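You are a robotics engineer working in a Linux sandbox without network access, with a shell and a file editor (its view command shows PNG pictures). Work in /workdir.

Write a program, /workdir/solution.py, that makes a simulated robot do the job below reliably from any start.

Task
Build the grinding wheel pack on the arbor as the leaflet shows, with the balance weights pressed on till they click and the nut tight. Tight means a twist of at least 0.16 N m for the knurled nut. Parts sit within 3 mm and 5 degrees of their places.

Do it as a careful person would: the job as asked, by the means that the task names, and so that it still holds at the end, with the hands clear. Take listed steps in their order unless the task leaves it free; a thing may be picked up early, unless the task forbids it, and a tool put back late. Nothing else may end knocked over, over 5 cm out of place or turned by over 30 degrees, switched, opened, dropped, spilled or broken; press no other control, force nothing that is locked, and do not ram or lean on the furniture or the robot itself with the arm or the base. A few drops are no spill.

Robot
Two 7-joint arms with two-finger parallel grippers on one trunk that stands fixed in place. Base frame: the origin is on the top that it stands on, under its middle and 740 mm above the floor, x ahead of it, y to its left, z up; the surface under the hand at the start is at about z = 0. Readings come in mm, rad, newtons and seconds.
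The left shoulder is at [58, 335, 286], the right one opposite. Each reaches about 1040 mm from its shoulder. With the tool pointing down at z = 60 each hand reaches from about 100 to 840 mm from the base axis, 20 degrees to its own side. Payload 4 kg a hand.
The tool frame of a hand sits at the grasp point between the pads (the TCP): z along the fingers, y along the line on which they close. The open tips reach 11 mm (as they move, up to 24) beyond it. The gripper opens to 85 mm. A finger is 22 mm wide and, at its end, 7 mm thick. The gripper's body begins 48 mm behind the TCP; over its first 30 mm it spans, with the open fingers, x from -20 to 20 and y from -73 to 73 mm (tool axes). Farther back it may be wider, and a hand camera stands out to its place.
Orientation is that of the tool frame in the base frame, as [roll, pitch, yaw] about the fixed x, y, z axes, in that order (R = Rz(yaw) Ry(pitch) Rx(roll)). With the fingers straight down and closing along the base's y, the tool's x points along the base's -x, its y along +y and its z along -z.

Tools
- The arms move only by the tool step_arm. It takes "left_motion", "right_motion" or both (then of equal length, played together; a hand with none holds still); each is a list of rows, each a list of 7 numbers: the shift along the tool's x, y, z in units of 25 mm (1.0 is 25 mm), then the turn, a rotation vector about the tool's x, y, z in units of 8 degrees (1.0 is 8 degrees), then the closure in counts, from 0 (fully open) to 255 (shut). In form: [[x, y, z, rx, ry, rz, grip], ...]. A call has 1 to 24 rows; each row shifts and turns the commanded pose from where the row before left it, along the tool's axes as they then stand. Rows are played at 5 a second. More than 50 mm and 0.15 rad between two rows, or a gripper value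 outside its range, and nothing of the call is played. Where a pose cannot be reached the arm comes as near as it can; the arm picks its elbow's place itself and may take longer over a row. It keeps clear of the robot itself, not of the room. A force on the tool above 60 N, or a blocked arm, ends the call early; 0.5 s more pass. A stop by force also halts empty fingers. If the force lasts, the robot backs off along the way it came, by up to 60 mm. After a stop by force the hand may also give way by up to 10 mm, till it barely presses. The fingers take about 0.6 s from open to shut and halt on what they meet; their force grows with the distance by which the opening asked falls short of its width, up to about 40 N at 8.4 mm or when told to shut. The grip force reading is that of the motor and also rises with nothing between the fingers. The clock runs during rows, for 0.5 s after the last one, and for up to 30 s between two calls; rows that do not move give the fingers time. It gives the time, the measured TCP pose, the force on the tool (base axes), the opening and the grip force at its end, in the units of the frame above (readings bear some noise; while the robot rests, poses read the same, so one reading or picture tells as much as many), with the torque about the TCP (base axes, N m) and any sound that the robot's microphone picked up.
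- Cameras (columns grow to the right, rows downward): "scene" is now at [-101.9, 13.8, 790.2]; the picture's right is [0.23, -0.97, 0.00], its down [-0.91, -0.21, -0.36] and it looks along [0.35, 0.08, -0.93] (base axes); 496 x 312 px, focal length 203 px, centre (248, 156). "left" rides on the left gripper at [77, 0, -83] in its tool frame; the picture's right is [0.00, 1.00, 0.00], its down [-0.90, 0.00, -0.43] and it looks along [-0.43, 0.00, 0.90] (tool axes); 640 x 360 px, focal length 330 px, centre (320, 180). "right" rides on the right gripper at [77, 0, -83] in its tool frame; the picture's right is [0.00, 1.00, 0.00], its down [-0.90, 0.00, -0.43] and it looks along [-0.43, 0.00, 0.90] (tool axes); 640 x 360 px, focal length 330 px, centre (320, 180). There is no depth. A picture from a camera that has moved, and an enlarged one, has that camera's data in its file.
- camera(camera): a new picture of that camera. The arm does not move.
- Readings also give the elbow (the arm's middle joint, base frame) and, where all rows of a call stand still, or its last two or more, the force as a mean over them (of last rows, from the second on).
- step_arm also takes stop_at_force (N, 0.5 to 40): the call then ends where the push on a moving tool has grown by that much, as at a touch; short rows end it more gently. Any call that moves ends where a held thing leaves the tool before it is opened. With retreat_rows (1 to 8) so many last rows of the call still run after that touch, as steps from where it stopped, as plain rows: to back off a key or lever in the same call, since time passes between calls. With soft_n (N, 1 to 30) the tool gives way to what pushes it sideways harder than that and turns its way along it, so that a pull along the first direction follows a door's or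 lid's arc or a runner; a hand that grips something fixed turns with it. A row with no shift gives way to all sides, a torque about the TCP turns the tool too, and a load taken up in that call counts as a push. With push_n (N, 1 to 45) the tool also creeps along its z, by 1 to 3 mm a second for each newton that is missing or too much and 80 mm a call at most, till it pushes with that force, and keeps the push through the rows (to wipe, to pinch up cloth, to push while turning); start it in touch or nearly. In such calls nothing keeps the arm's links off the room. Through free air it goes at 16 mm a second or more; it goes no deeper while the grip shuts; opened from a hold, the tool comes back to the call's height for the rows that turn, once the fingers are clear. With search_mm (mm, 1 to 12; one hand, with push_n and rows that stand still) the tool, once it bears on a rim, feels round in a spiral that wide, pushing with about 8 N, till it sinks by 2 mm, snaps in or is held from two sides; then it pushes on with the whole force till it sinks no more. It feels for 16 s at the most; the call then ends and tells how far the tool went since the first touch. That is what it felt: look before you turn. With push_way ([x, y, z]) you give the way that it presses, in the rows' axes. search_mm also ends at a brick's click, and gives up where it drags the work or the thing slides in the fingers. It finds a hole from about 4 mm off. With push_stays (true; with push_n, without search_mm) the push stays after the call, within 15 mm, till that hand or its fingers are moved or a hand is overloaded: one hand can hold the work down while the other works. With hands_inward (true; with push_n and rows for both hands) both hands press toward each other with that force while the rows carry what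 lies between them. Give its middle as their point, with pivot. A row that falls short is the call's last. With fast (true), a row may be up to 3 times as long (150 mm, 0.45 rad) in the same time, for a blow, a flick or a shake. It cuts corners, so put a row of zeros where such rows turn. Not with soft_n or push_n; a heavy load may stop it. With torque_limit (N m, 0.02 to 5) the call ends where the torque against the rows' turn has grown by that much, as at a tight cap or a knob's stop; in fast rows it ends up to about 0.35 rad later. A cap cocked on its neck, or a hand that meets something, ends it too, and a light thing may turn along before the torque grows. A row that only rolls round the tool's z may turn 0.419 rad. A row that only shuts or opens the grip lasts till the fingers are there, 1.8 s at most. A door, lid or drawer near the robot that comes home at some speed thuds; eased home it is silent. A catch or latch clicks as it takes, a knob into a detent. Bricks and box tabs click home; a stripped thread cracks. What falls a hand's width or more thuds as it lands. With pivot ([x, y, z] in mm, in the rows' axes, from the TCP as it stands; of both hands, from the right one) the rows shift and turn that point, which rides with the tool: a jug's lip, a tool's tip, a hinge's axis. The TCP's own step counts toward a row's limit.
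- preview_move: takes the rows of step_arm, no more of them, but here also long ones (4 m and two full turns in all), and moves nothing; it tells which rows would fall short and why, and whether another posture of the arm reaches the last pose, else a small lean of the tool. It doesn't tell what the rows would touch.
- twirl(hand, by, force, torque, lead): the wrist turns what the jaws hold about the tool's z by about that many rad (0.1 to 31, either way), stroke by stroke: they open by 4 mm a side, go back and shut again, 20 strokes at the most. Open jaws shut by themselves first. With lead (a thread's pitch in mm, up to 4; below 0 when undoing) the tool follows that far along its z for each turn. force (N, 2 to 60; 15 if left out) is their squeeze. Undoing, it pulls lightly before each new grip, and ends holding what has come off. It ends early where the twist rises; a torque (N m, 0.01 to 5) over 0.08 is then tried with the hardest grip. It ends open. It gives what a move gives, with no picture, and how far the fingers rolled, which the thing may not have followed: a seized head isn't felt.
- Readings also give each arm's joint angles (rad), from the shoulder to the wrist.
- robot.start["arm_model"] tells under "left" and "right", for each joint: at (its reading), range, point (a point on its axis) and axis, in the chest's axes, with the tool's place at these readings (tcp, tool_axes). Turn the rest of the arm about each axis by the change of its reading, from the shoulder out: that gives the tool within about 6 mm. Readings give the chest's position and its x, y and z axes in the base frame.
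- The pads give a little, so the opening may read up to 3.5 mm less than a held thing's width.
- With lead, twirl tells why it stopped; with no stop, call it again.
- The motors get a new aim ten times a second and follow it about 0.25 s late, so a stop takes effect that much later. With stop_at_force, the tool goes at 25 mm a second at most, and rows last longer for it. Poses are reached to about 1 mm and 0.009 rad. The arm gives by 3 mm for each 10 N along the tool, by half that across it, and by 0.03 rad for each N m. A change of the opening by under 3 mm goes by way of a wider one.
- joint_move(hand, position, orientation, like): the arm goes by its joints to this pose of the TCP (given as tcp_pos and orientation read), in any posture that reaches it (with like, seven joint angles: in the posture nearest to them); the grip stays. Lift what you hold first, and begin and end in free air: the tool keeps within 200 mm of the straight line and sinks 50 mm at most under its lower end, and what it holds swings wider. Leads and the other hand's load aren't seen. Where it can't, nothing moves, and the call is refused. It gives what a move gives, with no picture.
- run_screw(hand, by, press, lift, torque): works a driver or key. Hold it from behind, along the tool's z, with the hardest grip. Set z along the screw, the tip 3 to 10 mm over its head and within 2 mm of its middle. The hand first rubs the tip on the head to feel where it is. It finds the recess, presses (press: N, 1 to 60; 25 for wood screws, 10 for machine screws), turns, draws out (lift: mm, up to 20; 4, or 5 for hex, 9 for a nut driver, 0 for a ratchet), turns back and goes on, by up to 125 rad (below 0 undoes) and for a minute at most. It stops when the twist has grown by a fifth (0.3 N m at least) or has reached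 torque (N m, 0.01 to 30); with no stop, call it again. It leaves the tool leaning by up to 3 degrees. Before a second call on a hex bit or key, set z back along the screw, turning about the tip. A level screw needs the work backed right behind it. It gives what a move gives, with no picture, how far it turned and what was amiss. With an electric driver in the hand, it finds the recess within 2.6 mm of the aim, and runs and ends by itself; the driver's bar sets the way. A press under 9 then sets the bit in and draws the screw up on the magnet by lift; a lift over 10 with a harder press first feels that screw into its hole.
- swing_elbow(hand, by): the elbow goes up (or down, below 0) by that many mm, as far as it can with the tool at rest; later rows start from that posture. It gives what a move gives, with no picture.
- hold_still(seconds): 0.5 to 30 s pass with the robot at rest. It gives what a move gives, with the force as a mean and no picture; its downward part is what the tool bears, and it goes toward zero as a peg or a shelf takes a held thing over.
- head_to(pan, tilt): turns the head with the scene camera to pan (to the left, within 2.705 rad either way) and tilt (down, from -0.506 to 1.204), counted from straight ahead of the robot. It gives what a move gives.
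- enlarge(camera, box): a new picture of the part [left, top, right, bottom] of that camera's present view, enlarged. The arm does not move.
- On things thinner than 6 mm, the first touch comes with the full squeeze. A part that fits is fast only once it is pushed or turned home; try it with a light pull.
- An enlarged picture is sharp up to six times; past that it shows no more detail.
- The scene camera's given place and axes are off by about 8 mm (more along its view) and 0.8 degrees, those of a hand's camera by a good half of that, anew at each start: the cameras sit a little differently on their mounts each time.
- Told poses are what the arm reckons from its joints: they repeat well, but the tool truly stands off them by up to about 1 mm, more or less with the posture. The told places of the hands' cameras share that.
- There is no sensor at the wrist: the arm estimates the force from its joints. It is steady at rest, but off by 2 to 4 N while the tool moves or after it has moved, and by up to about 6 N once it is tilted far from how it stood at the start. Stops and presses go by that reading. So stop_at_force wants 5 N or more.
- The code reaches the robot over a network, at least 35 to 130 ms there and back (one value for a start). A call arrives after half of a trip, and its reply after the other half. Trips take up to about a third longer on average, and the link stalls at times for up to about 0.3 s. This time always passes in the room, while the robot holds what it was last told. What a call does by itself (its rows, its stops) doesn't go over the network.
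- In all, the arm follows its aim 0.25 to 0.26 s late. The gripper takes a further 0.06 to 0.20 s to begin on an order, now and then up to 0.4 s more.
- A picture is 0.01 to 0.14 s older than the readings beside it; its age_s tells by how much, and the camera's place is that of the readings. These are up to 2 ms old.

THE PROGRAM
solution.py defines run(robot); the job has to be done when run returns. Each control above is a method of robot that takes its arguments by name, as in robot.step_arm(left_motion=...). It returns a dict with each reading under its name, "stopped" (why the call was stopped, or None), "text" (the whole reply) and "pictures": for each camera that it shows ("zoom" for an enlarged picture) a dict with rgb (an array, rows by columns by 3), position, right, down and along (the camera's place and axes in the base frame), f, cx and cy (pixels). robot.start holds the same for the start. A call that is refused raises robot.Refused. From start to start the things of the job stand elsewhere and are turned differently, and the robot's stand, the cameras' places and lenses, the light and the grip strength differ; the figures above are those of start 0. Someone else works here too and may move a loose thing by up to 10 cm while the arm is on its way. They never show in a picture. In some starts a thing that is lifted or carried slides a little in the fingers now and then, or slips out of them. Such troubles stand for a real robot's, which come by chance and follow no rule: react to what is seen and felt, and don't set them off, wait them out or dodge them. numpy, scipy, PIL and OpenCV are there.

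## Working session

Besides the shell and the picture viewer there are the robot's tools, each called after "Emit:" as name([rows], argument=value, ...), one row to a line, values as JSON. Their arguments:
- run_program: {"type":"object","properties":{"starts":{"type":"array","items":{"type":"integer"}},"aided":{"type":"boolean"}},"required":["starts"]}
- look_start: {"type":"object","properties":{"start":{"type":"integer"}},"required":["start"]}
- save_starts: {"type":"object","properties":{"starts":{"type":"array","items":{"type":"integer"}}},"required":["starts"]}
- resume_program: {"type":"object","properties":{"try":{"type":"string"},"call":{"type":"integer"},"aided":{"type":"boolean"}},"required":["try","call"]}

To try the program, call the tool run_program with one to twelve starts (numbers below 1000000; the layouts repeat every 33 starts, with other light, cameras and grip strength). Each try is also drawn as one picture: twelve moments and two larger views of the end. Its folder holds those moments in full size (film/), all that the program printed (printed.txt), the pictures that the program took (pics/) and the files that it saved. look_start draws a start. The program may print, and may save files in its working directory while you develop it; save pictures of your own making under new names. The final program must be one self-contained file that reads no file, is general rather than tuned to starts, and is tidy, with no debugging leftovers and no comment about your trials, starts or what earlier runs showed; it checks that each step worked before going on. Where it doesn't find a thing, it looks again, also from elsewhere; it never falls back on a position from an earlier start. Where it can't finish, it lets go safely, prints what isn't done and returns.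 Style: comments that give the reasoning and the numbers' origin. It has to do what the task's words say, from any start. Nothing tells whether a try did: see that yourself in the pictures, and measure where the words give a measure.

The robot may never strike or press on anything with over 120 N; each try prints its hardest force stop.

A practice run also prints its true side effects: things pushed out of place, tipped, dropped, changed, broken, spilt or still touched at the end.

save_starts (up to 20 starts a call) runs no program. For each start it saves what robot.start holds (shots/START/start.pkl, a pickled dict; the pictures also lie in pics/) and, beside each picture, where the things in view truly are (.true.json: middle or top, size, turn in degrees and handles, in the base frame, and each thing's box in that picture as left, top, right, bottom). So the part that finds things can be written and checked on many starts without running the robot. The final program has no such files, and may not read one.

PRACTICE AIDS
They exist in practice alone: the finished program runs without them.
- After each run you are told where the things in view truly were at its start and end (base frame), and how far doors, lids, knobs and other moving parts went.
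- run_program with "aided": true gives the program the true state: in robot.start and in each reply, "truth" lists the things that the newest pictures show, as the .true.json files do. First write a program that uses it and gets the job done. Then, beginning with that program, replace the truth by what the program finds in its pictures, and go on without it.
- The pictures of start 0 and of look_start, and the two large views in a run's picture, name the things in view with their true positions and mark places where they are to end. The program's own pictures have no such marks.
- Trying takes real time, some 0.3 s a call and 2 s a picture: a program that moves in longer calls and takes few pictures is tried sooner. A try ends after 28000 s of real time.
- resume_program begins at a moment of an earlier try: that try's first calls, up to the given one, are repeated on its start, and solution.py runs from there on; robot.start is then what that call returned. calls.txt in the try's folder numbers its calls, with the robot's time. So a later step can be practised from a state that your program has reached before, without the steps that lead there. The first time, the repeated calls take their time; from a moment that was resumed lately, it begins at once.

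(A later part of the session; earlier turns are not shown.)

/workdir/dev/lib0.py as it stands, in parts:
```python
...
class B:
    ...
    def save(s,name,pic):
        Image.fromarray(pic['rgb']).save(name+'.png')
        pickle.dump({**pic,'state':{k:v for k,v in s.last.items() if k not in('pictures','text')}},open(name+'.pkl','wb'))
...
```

Emit:
run_program(starts=[312,313,314,315,316,317,318,319,320,321,322])

```text
start 312: the program ran to its end; ended at 545 s after 304 calls; force stops 0; side effects: none; picture: runs/048_start312/film.png
truly, at the start (base frame, mm): back flange middle [252.0, -37.0, 5.0], turned 150.0 degrees; abrasive wheel middle [739.0, -273.0, 7.0], turned 79.0 degrees; spacer ring middle [363.0, 71.0, 5.0], turned 74.0 degrees; abrasive wheel middle [618.0, -124.0, 7.0], turned -46.0 degrees; spacer ring middle [728.0, 0.0, 5.0], turned -37.0 degrees; abrasive wheel middle [565.0, 97.0, 7.0], turned 74.0 degrees; balance flange middle [881.0, -54.0, 9.0], turned -137.0 degrees; balance weight middle [465.0, -77.0, 7.0], turned -106.0 degrees; balance weight middle [451.0, 40.0, 7.0], turned -117.0 degrees; balance weight middle [730.0, -92.0, 7.0], turned 57.0 degrees; knurled nut middle [451.0, -224.0, 15.0], turned 77.0 degrees; leaflet middle [529.0, 255.0, 133.0], turned 0.0 degrees
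truly, at the end (base frame, mm): back flange middle [580.0, -19.0, 47.0], turned 59.0 degrees; abrasive wheel middle [580.0, -20.0, 58.0], turned 110.0 degrees; spacer ring middle [580.0, -20.0, 69.0], turned 105.0 degrees; abrasive wheel middle [580.0, -20.0, 80.0], turned -61.0 degrees; spacer ring middle [580.0, -20.0, 91.0], turned -67.0 degrees; abrasive wheel middle [580.0, -20.0, 102.0], turned 44.0 degrees; balance flange middle [580.0, -20.0, 117.0], turned -120.0 degrees; balance weight middle [580.0, -43.0, 125.0], turned -76.0 degrees; balance weight middle [600.0, -9.0, 125.0], turned -132.0 degrees; balance weight middle [560.0, -9.0, 125.0], turned 13.0 degrees; knurled nut middle [580.0, -20.0, 134.0], turned 97.0 degrees
Next: find the arbor and the parts.
Next: put on the back flange.
Next: put on the green wheel.
Next: put on the spacer ring.
Next: put on the pink wheel.
Next: put on the spacer ring.
Next: put on the cream wheel.
Next: put on the balance flange.
Next: press on a balance weight.
Next: press on a balance weight.
Next: press on a balance weight.
Next: put on the knurled nut.
Next: tighten the knurled nut.
Done: the pack is built and its nut is tight.

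start 313: the program ran to its end; ended at 613 s after 332 calls; force stops 0; side effects: none; picture: runs/048_start313/film.png
truly, at the start (base frame, mm): back flange middle [902.0, 31.0, 5.0], turned -6.0 degrees; abrasive wheel middle [650.0, 28.0, 7.0], turned 110.0 degrees; spacer ring middle [581.0, 143.0, 5.0], turned 124.0 degrees; abrasive wheel middle [803.0, 64.0, 7.0], turned 44.0 degrees; spacer ring middle [398.0, 2.0, 5.0], turned -127.0 degrees; abrasive wheel middle [701.0, -81.0, 7.0], turned 74.0 degrees; balance flange middle [544.0, -98.0, 9.0], turned 162.0 degrees; balance weight middle [348.0, 31.0, 7.0], turned 122.0 degrees; balance weight middle [463.0, 96.0, 7.0], turned 63.0 degrees; balance weight middle [381.0, 134.0, 7.0], turned 108.0 degrees; knurled nut middle [677.0, 168.0, 15.0], turned 98.0 degrees; leaflet middle [585.0, -264.0, 133.0], turned -175.0 degrees
truly, at the end (base frame, mm): back flange middle [520.0, 20.0, 47.0], turned -20.0 degrees; abrasive wheel middle [520.0, 20.0, 58.0], turned 109.0 degrees; spacer ring middle [520.0, 20.0, 69.0], turned 110.0 degrees; abrasive wheel middle [520.0, 20.0, 80.0], turned 14.0 degrees; abrasive wheel middle [520.0, 20.0, 102.0], turned 27.0 degrees; balance flange middle [520.0, 20.0, 117.0], turned -180.0 degrees; balance weight middle [540.0, 8.0, 125.0], turned 93.0 degrees; balance weight middle [500.0, 8.0, 125.0], turned 77.0 degrees; knurled nut middle [520.0, 20.0, 134.0], turned 104.0 degrees
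Next: find the arbor and the parts.
Next: put on the back flange.
Next: put on the green wheel.
Next: put on the spacer ring.
Next: put on the pink wheel.
Next: put on the spacer ring.
Trouble: the spacer ring is not between the fingers.
Next: put on the cream wheel.
Next: put on the balance flange.
Next: press on a balance weight.
Next: press on a balance weight.
Next: press on a balance weight.
Next: put on the knurled nut.
Next: tighten the knurled nut.
Done: the pack is built and its nut is tight.

start 314: the program ran to its end; ended at 552 s after 298 calls; force stops 0; side effects: none; picture: runs/048_start314/film.png
truly, at the start (base frame, mm): back flange middle [350.0, -132.0, 5.0], turned -142.0 degrees; abrasive wheel middle [831.0, -76.0, 7.0], turned 105.0 degrees; spacer ring middle [391.0, 50.0, 5.0], turned 169.0 degrees; abrasive wheel middle [124.0, -95.0, 7.0], turned 144.0 degrees; spacer ring middle [734.0, 103.0, 5.0], turned -108.0 degrees; abrasive wheel middle [301.0, 63.0, 7.0], turned -41.0 degrees; balance flange middle [562.0, -201.0, 9.0], turned -138.0 degrees; balance weight middle [743.0, 53.0, 7.0], turned -94.0 degrees; balance weight middle [455.0, 80.0, 7.0], turned -140.0 degrees; balance weight middle [640.0, 35.0, 7.0], turned 6.0 degrees; knurled nut middle [219.0, -72.0, 15.0], turned 155.0 degrees; leaflet middle [457.0, 268.0, 133.0], turned -10.0 degrees
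truly, at the end (base frame, mm): abrasive wheel middle [480.0, -20.0, 58.0], turned 90.0 degrees; abrasive wheel middle [480.0, -20.0, 80.0], turned -140.0 degrees; abrasive wheel middle [480.0, -20.0, 102.0], turned -85.0 degrees; balance flange middle [480.0, -20.0, 117.0], turned -119.0 degrees; balance weight middle [500.0, -9.0, 125.0], turned -93.0 degrees; balance weight middle [480.0, -43.0, 125.0], turned -34.0 degrees; balance weight middle [460.0, -9.0, 125.0], turned -82.0 degrees; knurled nut middle [480.0, -20.0, 134.0], turned 85.0 degrees
Next: find the arbor and the parts.
Next: put on the back flange.
Next: put on the green wheel.
Next: put on the spacer ring.
Next: put on the pink wheel.
Next: put on the spacer ring.
Next: put on the cream wheel.
Next: put on the balance flange.
Next: press on a balance weight.
Next: press on a balance weight.
Next: press on a balance weight.
Next: put on the knurled nut.
Next: tighten the knurled nut.
Done: the pack is built and its nut is tight.

start 315: the program ran to its end; ended at 563 s after 305 calls; force stops 0; side effects: none; picture: runs/048_start315/film.png
truly, at the start (base frame, mm): back flange middle [366.0, -12.0, 5.0], turned 167.0 degrees; abrasive wheel middle [723.0, 62.0, 7.0], turned 62.0 degrees; spacer ring middle [275.0, -138.0, 5.0], turned 58.0 degrees; abrasive wheel middle [551.0, 126.0, 7.0], turned 170.0 degrees; spacer ring middle [654.0, -206.0, 5.0], turned 92.0 degrees; abrasive wheel middle [730.0, -43.0, 7.0], turned -80.0 degrees; balance flange middle [897.0, -45.0, 9.0], turned -29.0 degrees; balance weight middle [842.0, 41.0, 7.0], turned 122.0 degrees; balance weight middle [559.0, -123.0, 7.0], turned -168.0 degrees; balance weight middle [612.0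, 99.0, 7.0], turned 42.0 degrees; knurled nut middle [374.0, 110.0, 15.0], turned 100.0 degrees; leaflet middle [564.0, 291.0, 133.0], turned 5.0 degrees
truly, at the end (base frame, mm): back flange middle [580.0, -20.0, 47.0], turned 107.0 degrees; abrasive wheel middle [580.0, -19.0, 58.0], turned 78.0 degrees; spacer ring middle [580.0, -20.0, 91.0], turned -47.0 degrees; abrasive wheel middle [580.0, -19.0, 80.0], turned 140.0 degrees; spacer ring middle [580.0, -20.0, 69.0], turned 92.0 degrees; abrasive wheel middle [580.0, -19.0, 102.0], turned -81.0 degrees; balance flange middle [580.0, -20.0, 117.0], turned -1.0 degrees; balance weight middle [600.0, -9.0, 125.0], turned 121.0 degrees; balance weight middle [561.0, -8.0, 125.0], turned 132.0 degrees; balance weight middle [580.0, -42.0, 125.0], turned 154.0 degrees; knurled nut middle [580.0, -20.0, 134.0], turned 61.0 degrees
Next: find the arbor and the parts.
Next: put on the back flange.
Next: put on the green wheel.
Next: put on the spacer ring.
Next: put on the pink wheel.
Next: put on the spacer ring.
Next: put on the cream wheel.
Next: put on the balance flange.
Next: press on a balance weight.
Next: press on a balance weight.
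Next: press on a balance weight.
Next: put on the knurled nut.
Next: tighten the knurled nut.
Done: the pack is built and its nut is tight.

start 316: the program ran to its end; ended at 618 s after 355 calls; force stops 0; side effects: none; picture: runs/048_start316/film.png
truly, at the start (base frame, mm): back flange middle [246.0, -313.0, 5.0], turned 130.0 degrees; abrasive wheel middle [283.0, 40.0, 7.0], turned 84.0 degrees; spacer ring middle [182.0, -180.0, 5.0], turned 145.0 degrees; abrasive wheel middle [275.0, 210.0, 7.0], turned -57.0 degrees; spacer ring middle [303.0, -202.0, 5.0], turned 57.0 degrees; abrasive wheel middle [138.0, 56.0, 7.0], turned 148.0 degrees; balance flange middle [355.0, -291.0, 9.0], turned 99.0 degrees; balance weight middle [407.0, -128.0, 7.0], turned 0.0 degrees; knurled nut middle [279.0, 317.0, 15.0], turned -26.0 degrees; leaflet middle [583.0, -146.0, 133.0], turned -80.0 degrees
truly, at the end (base frame, mm): abrasive wheel middle [280.0, -80.0, 58.0], turned 84.0 degrees; abrasive wheel middle [280.0, -80.0, 80.0], turned 124.0 degrees; abrasive wheel middle [280.0, -80.0, 102.0], turned -167.0 degrees; balance flange middle [280.0, -80.0, 117.0], turned 29.0 degrees; balance weight middle [291.0, -60.0, 125.0], turned -149.0 degrees; balance weight middle [257.0, -80.0, 125.0], turned 83.0 degrees; balance weight middle [291.0, -100.0, 125.0], turned 0.0 degrees; knurled nut middle [280.0, -80.0, 134.0], turned -21.0 degrees
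Next: find the arbor and the parts.
Next: put on the back flange.
Next: put on the green wheel.
Next: put on the spacer ring.
Trouble: the spacer ring is not between the fingers.
Next: put on the pink wheel.
Next: put on the spacer ring.
Next: put on the cream wheel.
Next: put on the balance flange.
Next: press on a balance weight.
Next: press on a balance weight.
Next: press on a balance weight.
Next: put on the knurled nut.
Next: tighten the knurled nut.
Done: the pack is built and its nut is tight.

start 317: the program ran to its end; ended at 546 s after 290 calls; force stops 0; side effects: none; picture: runs/048_start317/film.png
truly, at the start (base frame, mm): back flange middle [403.0, -71.0, 5.0], turned -109.0 degrees; abrasive wheel middle [385.0, -220.0, 7.0], turned -25.0 degrees; spacer ring middle [213.0, 129.0, 5.0], turned 82.0 degrees; abrasive wheel middle [264.0, 54.0, 7.0], turned -177.0 degrees; spacer ring middle [63.0, -188.0, 5.0], turned 59.0 degrees; abrasive wheel middle [181.0, 264.0, 7.0], turned 163.0 degrees; balance flange middle [220.0, -376.0, 9.0], turned -32.0 degrees; balance weight middle [364.0, -297.0, 7.0], turned 143.0 degrees; knurled nut middle [196.0, -57.0, 15.0], turned 25.0 degrees; leaflet middle [557.0, -217.0, 133.0], turned -93.0 degrees
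truly, at the end (base frame, mm): abrasive wheel middle [280.0, -180.0, 58.0], turned -40.0 degrees; abrasive wheel middle [280.0, -180.0, 80.0], turned -87.0 degrees; abrasive wheel middle [280.0, -180.0, 102.0], turned -122.0 degrees; balance flange middle [280.0, -180.0, 117.0], turned 31.0 degrees; balance weight middle [291.0, -160.0, 125.0], turned -43.0 degrees; balance weight middle [257.0, -180.0, 125.0], turned 157.0 degrees; balance weight middle [292.0, -199.0, 125.0], turned 159.0 degrees; knurled nut middle [280.0, -180.0, 134.0], turned 93.0 degrees
Next: find the arbor and the parts.
Next: put on the back flange.
Next: put on the green wheel.
Next: put on the spacer ring.
Next: put on the pink wheel.
Next: put on the spacer ring.
Next: put on the cream wheel.
Next: put on the balance flange.
Next: press on a balance weight.
Next: press on a balance weight.
Next: press on a balance weight.
Next: put on the knurled nut.
Next: tighten the knurled nut.
Done: the pack is built and its nut is tight.

start 318: the program ran to its end; ended at 604 s after 328 calls; force stops 0; side effects: none; picture: runs/048_start318/film.png
truly, at the start (base frame, mm): back flange middle [475.0, 169.0, 5.0], turned 35.0 degrees; abrasive wheel middle [329.0, 35.0, 7.0], turned 101.0 degrees; spacer ring middle [750.0, -108.0, 5.0], turned 121.0 degrees; abrasive wheel middle [713.0, 82.0, 7.0], turned 135.0 degrees; spacer ring middle [615.0, 116.0, 5.0], turned 89.0 degrees; abrasive wheel middle [711.0, 197.0, 7.0], turned 9.0 degrees; balance flange middle [344.0, -69.0, 9.0], turned -5.0 degrees; balance weight middle [477.0, -51.0, 7.0], turned -11.0 degrees; balance weight middle [423.0, 91.0, 7.0], turned -135.0 degrees; knurled nut middle [873.0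, 137.0, 15.0], turned 45.0 degrees; leaflet middle [494.0, -283.0, 133.0], turned 171.0 degrees
truly, at the end (base frame, mm): back flange middle [520.0, 20.0, 47.0], turned 20.0 degrees; abrasive wheel middle [520.0, 20.0, 58.0], turned -5.0 degrees; abrasive wheel middle [520.0, 20.0, 80.0], turned 119.0 degrees; abrasive wheel middle [520.0, 20.0, 102.0], turned -21.0 degrees; balance flange middle [520.0, 20.0, 117.0], turned 59.0 degrees; balance weight middle [539.0, 8.0, 125.0], turned -116.0 degrees; balance weight middle [500.0, 9.0, 125.0], turned 75.0 degrees; balance weight middle [520.0, 43.0, 125.0], turned -31.0 degrees; knurled nut middle [520.0, 20.0, 134.0], turned 32.0 degrees
Next: find the arbor and the parts.
Next: put on the back flange.
Next: put on the green wheel.
Next: put on the spacer ring.
Next: put on the pink wheel.
Next: put on the spacer ring.
Next: put on the cream wheel.
Next: put on the balance flange.
Next: press on a balance weight.
Next: press on a balance weight.
Next: press on a balance weight.
Next: put on the knurled nut.
Next: tighten the knurled nut.
Done: the pack is built and its nut is tight.

start 319: the program ran to its end; ended at 526 s after 301 calls; force stops 0; side effects: none; picture: runs/048_start319/film.png
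truly, at the start (base frame, mm): back flange middle [248.0, 335.0, 5.0], turned 76.0 degrees; abrasive wheel middle [355.0, -409.0, 7.0], turned 86.0 degrees; spacer ring middle [104.0, 36.0, 5.0], turned 39.0 degrees; abrasive wheel middle [153.0, 200.0, 7.0], turned 68.0 degrees; spacer ring middle [329.0, -320.0, 5.0], turned 47.0 degrees; abrasive wheel middle [383.0, -65.0, 7.0], turned 82.0 degrees; balance flange middle [204.0, -203.0, 9.0], turned -88.0 degrees; balance weight middle [393.0, -190.0, 7.0], turned 146.0 degrees; balance weight middle [311.0, 28.0, 7.0], turned -40.0 degrees; knurled nut middle [186.0, 18.0, 15.0], turned 83.0 degrees; leaflet middle [589.0, -124.0, 133.0], turned -94.0 degrees
truly, at the end (base frame, mm): abrasive wheel middle [280.0, -80.0, 58.0], turned 116.0 degrees; abrasive wheel middle [280.0, -80.0, 80.0], turned 82.0 degrees; abrasive wheel middle [280.0, -80.0, 102.0], turned 97.0 degrees; balance flange middle [280.0, -80.0, 117.0], turned -90.0 degrees; balance weight middle [291.0, -60.0, 125.0], turned 101.0 degrees; balance weight middle [291.0, -100.0, 125.0], turned 21.0 degrees; balance weight middle [257.0, -80.0, 125.0], turned -88.0 degrees; knurled nut middle [280.0, -80.0, 134.0], turned 133.0 degrees
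Next: find the arbor and the parts.
Next: put on the back flange.
Next: put on the green wheel.
Next: put on the spacer ring.
Next: put on the pink wheel.
Next: put on the spacer ring.
Next: put on the cream wheel.
Next: put on the balance flange.
Next: press on a balance weight.
Next: press on a balance weight.
Next: press on a balance weight.
Next: put on the knurled nut.
Next: tighten the knurled nut.
Done: the pack is built and its nut is tight.

start 320: the program ran to its end; ended at 554 s after 303 calls; force stops 0; side effects: none; picture: runs/048_start320/film.png
truly, at the start (base frame, mm): back flange middle [387.0, 36.0, 5.0], turned 169.0 degrees; abrasive wheel middle [787.0, -3.0, 7.0], turned 86.0 degrees; spacer ring middle [501.0, -205.0, 5.0], turned -140.0 degrees; abrasive wheel middle [248.0, 24.0, 7.0], turned 41.0 degrees; spacer ring middle [582.0, 80.0, 5.0], turned 98.0 degrees; abrasive wheel middle [451.0, -44.0, 7.0], turned -83.0 degrees; balance flange middle [709.0, -226.0, 9.0], turned 80.0 degrees; balance weight middle [899.0, 29.0, 7.0], turned 138.0 degrees; balance weight middle [457.0, -119.0, 7.0], turned 164.0 degrees; balance weight middle [521.0, -113.0, 7.0], turned -135.0 degrees; knurled nut middle [524.0, 88.0, 15.0], turned -111.0 degrees; leaflet middle [494.0, 264.0, 133.0], turned 6.0 degrees
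truly, at the end (base frame, mm): back flange middle [580.0, -20.0, 47.0], turned 94.0 degrees; abrasive wheel middle [580.0, -20.0, 58.0], turned 85.0 degrees; spacer ring middle [580.0, -20.0, 69.0], turned -171.0 degrees; abrasive wheel middle [580.0, -20.0, 80.0], turned -63.0 degrees; spacer ring middle [580.0, -19.0, 91.0], turned 144.0 degrees; abrasive wheel middle [580.0, -20.0, 102.0], turned -127.0 degrees; balance flange middle [580.0, -20.0, 117.0], turned 121.0 degrees; balance weight middle [600.0, -8.0, 125.0], turned 138.0 degrees; balance weight middle [581.0, -43.0, 125.0], turned -136.0 degrees; balance weight middle [560.0, -9.0, 125.0], turned 166.0 degrees; knurled nut middle [580.0, -20.0, 134.0], turned -150.0 degrees
Next: find the arbor and the parts.
Next: put on the back flange.
Next: put on the green wheel.
Next: put on the spacer ring.
Next: put on the pink wheel.
Next: put on the spacer ring.
Next: put on the cream wheel.
Next: put on the balance flange.
Next: press on a balance weight.
Next: press on a balance weight.
Next: press on a balance weight.
Next: put on the knurled nut.
Next: tighten the knurled nut.
Done: the pack is built and its nut is tight.

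start 321: the program ran to its end; ended at 617 s after 317 calls; force stops 0; side effects: none; picture: runs/048_start321/film.png
truly, at the start (base frame, mm): back flange middle [508.0, 70.0, 5.0], turned 103.0 degrees; abrasive wheel middle [607.0, 93.0, 7.0], turned -171.0 degrees; spacer ring middle [409.0, -128.0, 5.0], turned 31.0 degrees; abrasive wheel middle [322.0, -112.0, 7.0], turned 1.0 degrees; spacer ring middle [885.0, -78.0, 5.0], turned -57.0 degrees; abrasive wheel middle [375.0, -7.0, 7.0], turned -6.0 degrees; balance flange middle [578.0, -206.0, 9.0], turned 52.0 degrees; balance weight middle [666.0, -158.0, 7.0], turned 82.0 degrees; balance weight middle [863.0, 32.0, 7.0], turned 9.0 degrees; balance weight middle [718.0, 76.0, 7.0], turned 137.0 degrees; knurled nut middle [471.0, -39.0, 15.0], turned 32.0 degrees; leaflet middle [486.0, 279.0, 133.0], turned -8.0 degrees
truly, at the end (base frame, mm): back flange middle [580.0, -20.0, 47.0], turned 163.0 degrees; abrasive wheel middle [580.0, -20.0, 58.0], turned -141.0 degrees; spacer ring middle [580.0, -20.0, 91.0], turned -19.0 degrees; abrasive wheel middle [580.0, -20.0, 80.0], turned -89.0 degrees; abrasive wheel middle [580.0, -20.0, 102.0], turned 24.0 degrees; balance flange middle [580.0, -20.0, 117.0], turned 118.0 degrees; balance weight middle [560.0, -8.0, 125.0], turned 37.0 degrees; balance weight middle [579.0, -43.0, 125.0], turned 84.0 degrees; balance weight middle [600.0, -9.0, 125.0], turned 93.0 degrees; knurled nut middle [580.0, -20.0, 134.0], turned 10.0 degrees
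Next: find the arbor and the parts.
Next: put on the back flange.
Next: put on the green wheel.
Next: put on the spacer ring.
Next: put on the pink wheel.
Next: put on the spacer ring.
Trouble: the spacer ring slipped out of the fingers.
Next: put on the cream wheel.
Next: put on the balance flange.
Next: press on a balance weight.
Next: press on a balance weight.
Next: press on a balance weight.
Next: put on the knurled nut.
Next: tighten the knurled nut.
Done: the pack is built and its nut is tight.

start 322: the program ran to its end; ended at 759 s after 439 calls; force stops 0; side effects: none; picture: runs/048_start322/film.png
truly, at the start (base frame, mm): back flange middle [399.0, 82.0, 5.0], turned -140.0 degrees; abrasive wheel middle [328.0, -345.0, 7.0], turned 53.0 degrees; spacer ring middle [54.0, 84.0, 5.0], turned -126.0 degrees; abrasive wheel middle [346.0, -125.0, 7.0], turned 20.0 degrees; spacer ring middle [284.0, -466.0, 5.0], turned -16.0 degrees; abrasive wheel middle [119.0, -184.0, 7.0], turned 146.0 degrees; balance flange middle [258.0, -552.0, 9.0], turned 57.0 degrees; knurled nut middle [61.0, -105.0, 15.0], turned -40.0 degrees; leaflet middle [518.0, -213.0, 133.0], turned -88.0 degrees
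truly, at the end (base frame, mm): back flange middle [230.0, -180.0, 47.0], turned -154.0 degrees; abrasive wheel middle [230.0, -180.0, 58.0], turned 38.0 degrees; abrasive wheel middle [230.0, -180.0, 80.0], turned -25.0 degrees; abrasive wheel middle [230.0, -180.0, 102.0], turned -168.0 degrees; balance flange middle [230.0, -180.0, 117.0], turned 30.0 degrees; balance weight middle [207.0, -180.0, 125.0], turned -80.0 degrees; balance weight middle [241.0, -161.0, 125.0], turned 108.0 degrees; balance weight middle [241.0, -200.0, 125.0], turned -174.0 degrees; knurled nut middle [230.0, -180.0, 134.0], turned 40.0 degrees
Next: find the arbor and the parts.
Next: put on the back flange.
Next: put on the green wheel.
Next: put on the spacer ring.
Next: put on the pink wheel.
Next: put on the spacer ring.
Next: put on the cream wheel.
Next: put on the balance flange.
Next: press on a balance weight.
Next: press on a balance weight.
Trouble: the balance weight slipped out of the fingers.
Trouble: the balance weight did not click.
Next: press on a balance weight.
Next: put on the knurled nut.
Next: tighten the knurled nut.
Done: the pack is built and its nut is tight.
```

```bash
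cd /workdir; cmp solution.py dev/final_candidate_2.py && echo same; ls runs | tail -30; ls runs/048_start313; ls runs/048_start313/film; cat runs/048_start313/printed.txt
```

```text
same
045_start230
046_start226
046_start227
046_start231
046_start232
046_start233
046_start234
047_start300
047_start301
047_start302
047_start303
047_start304
047_start305
047_start306
047_start307
047_start308
047_start309
047_start310
047_start311
048_start312
048_start313
048_start314
048_start315
048_start316
048_start317
048_start318
048_start319
048_start320
048_start321
048_start322
calls.txt
film
film.png
pics
printed.txt
solution.py
00_0s.png
01_24s.png
02_50s.png
03_79s.png
04_104s.png
05_133s.png
06_159s.png
07_202s.png
08_253s.png
09_316s.png
10_395s.png
11_613s.png
Next: find the arbor and the parts.
Next: put on the back flange.
Next: put on the green wheel.
Next: put on the spacer ring.
Next: put on the pink wheel.
Next: put on the spacer ring.
Trouble: the spacer ring is not between the fingers.
Next: put on the cream wheel.
Next: put on the balance flange.
Next: press on a balance weight.
Next: press on a balance weight.
Next: press on a balance weight.
Next: put on the knurled nut.
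Next: tighten the knurled nut.
Done: the pack is built and its nut is tight.
```

View /workdir/runs/048_start313/film.png

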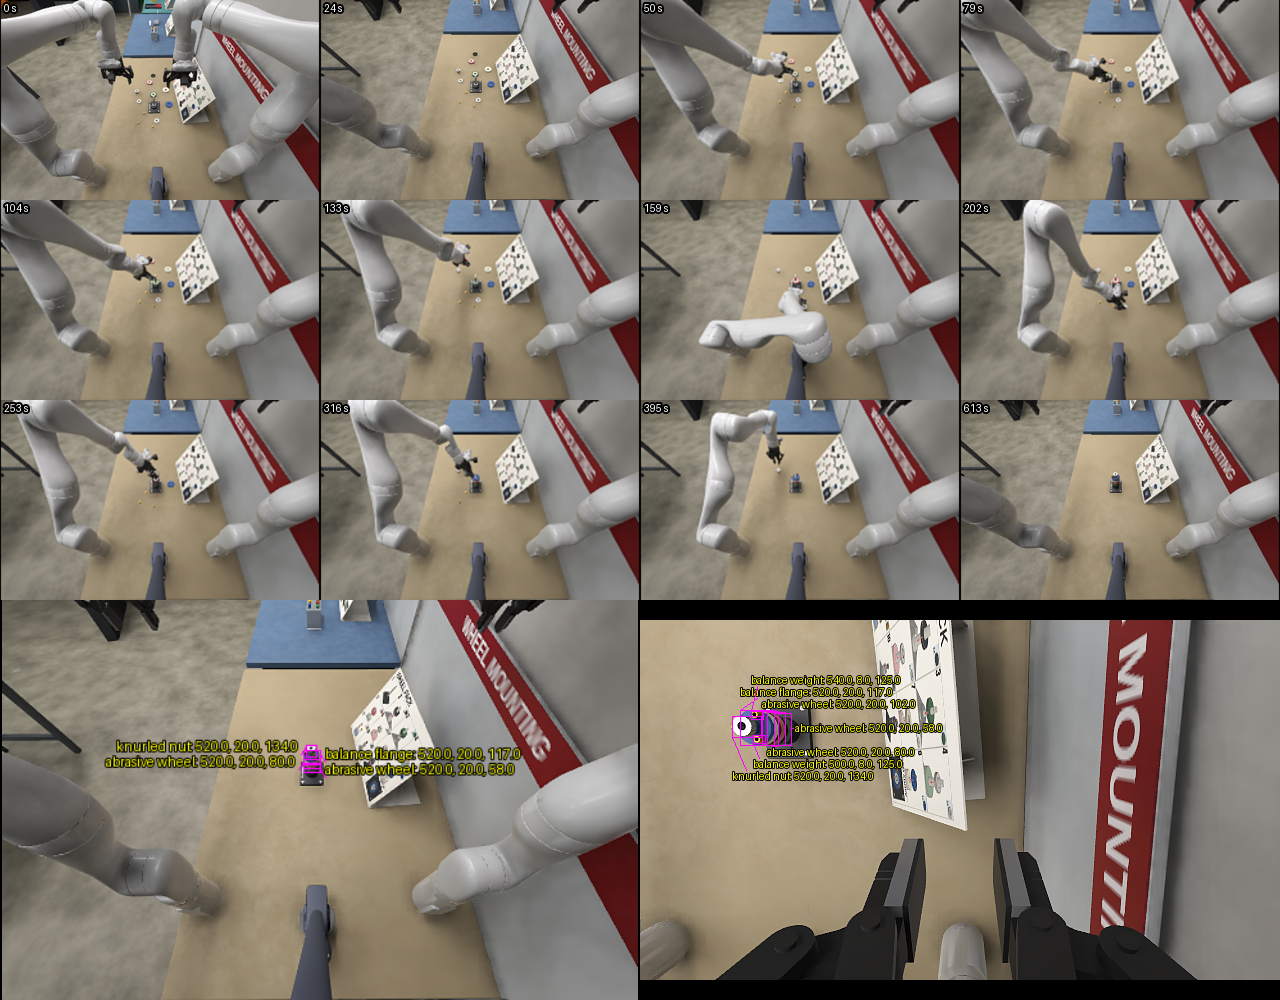

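```bash
cd /workdir; ls runs/048_start313/pics | grep png | tail -20; tail -30 runs/048_start313/calls.txt | cut -c1-200
```

```text
326_zoom.png
327_zoom.png
328_zoom.png
329_zoom.png
331_zoom.png
333_zoom.png
338_zoom.png
339_zoom.png
343_left.png
344_zoom.png
345_zoom.png
348_zoom.png
351_zoom.png
354_zoom.png
355_zoom.png
357_zoom.png
359_zoom.png
362_zoom.png
365_zoom.png
368_zoom.png
302 394.5 s joint_move
303 395.7 s step_arm
304 395.8 s camera
305 396.1 s enlarge
306 396.4 s enlarge
307 400.6 s step_arm
308 403.0 s step_arm
309 403.1 s enlarge
310 404.8 s step_arm
311 406.2 s step_arm
312 406.3 s enlarge
313 408.9 s joint_move
314 410.1 s joint_move
315 410.2 s enlarge
316 410.4 s enlarge
317 412.1 s step_arm
318 412.2 s enlarge
319 415.0 s step_arm
320 415.1 s enlarge
321 479.2 s twirl
322 479.3 s enlarge
323 539.0 s twirl
324 539.1 s enlarge
325 591.9 s twirl
326 592.0 s enlarge
327 604.0 s twirl
328 605.3 s step_arm
329 606.7 s step_arm
330 607.7 s step_arm
331 612.6 s joint_move
```

```bash
cd /workdir; python3 -c "
from PIL import Image
import glob
fs=sorted(glob.glob('runs/048_start313/pics/*.png'))[-24:]
W=Image.new('RGB',(6*260,4*260))
from PIL import ImageDraw
for i,f in enumerate(fs):
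    im=Image.open(f).convert('RGB'); im.thumbnail((256,256)); ImageDraw.Draw(im).text((2,2),f.split('/')[-1],fill=(255,255,0)); W.paste(im,((i%6)*260,(i//6)*260))
W.save('dev/chk313.png')"
```

```text
(no output)
```

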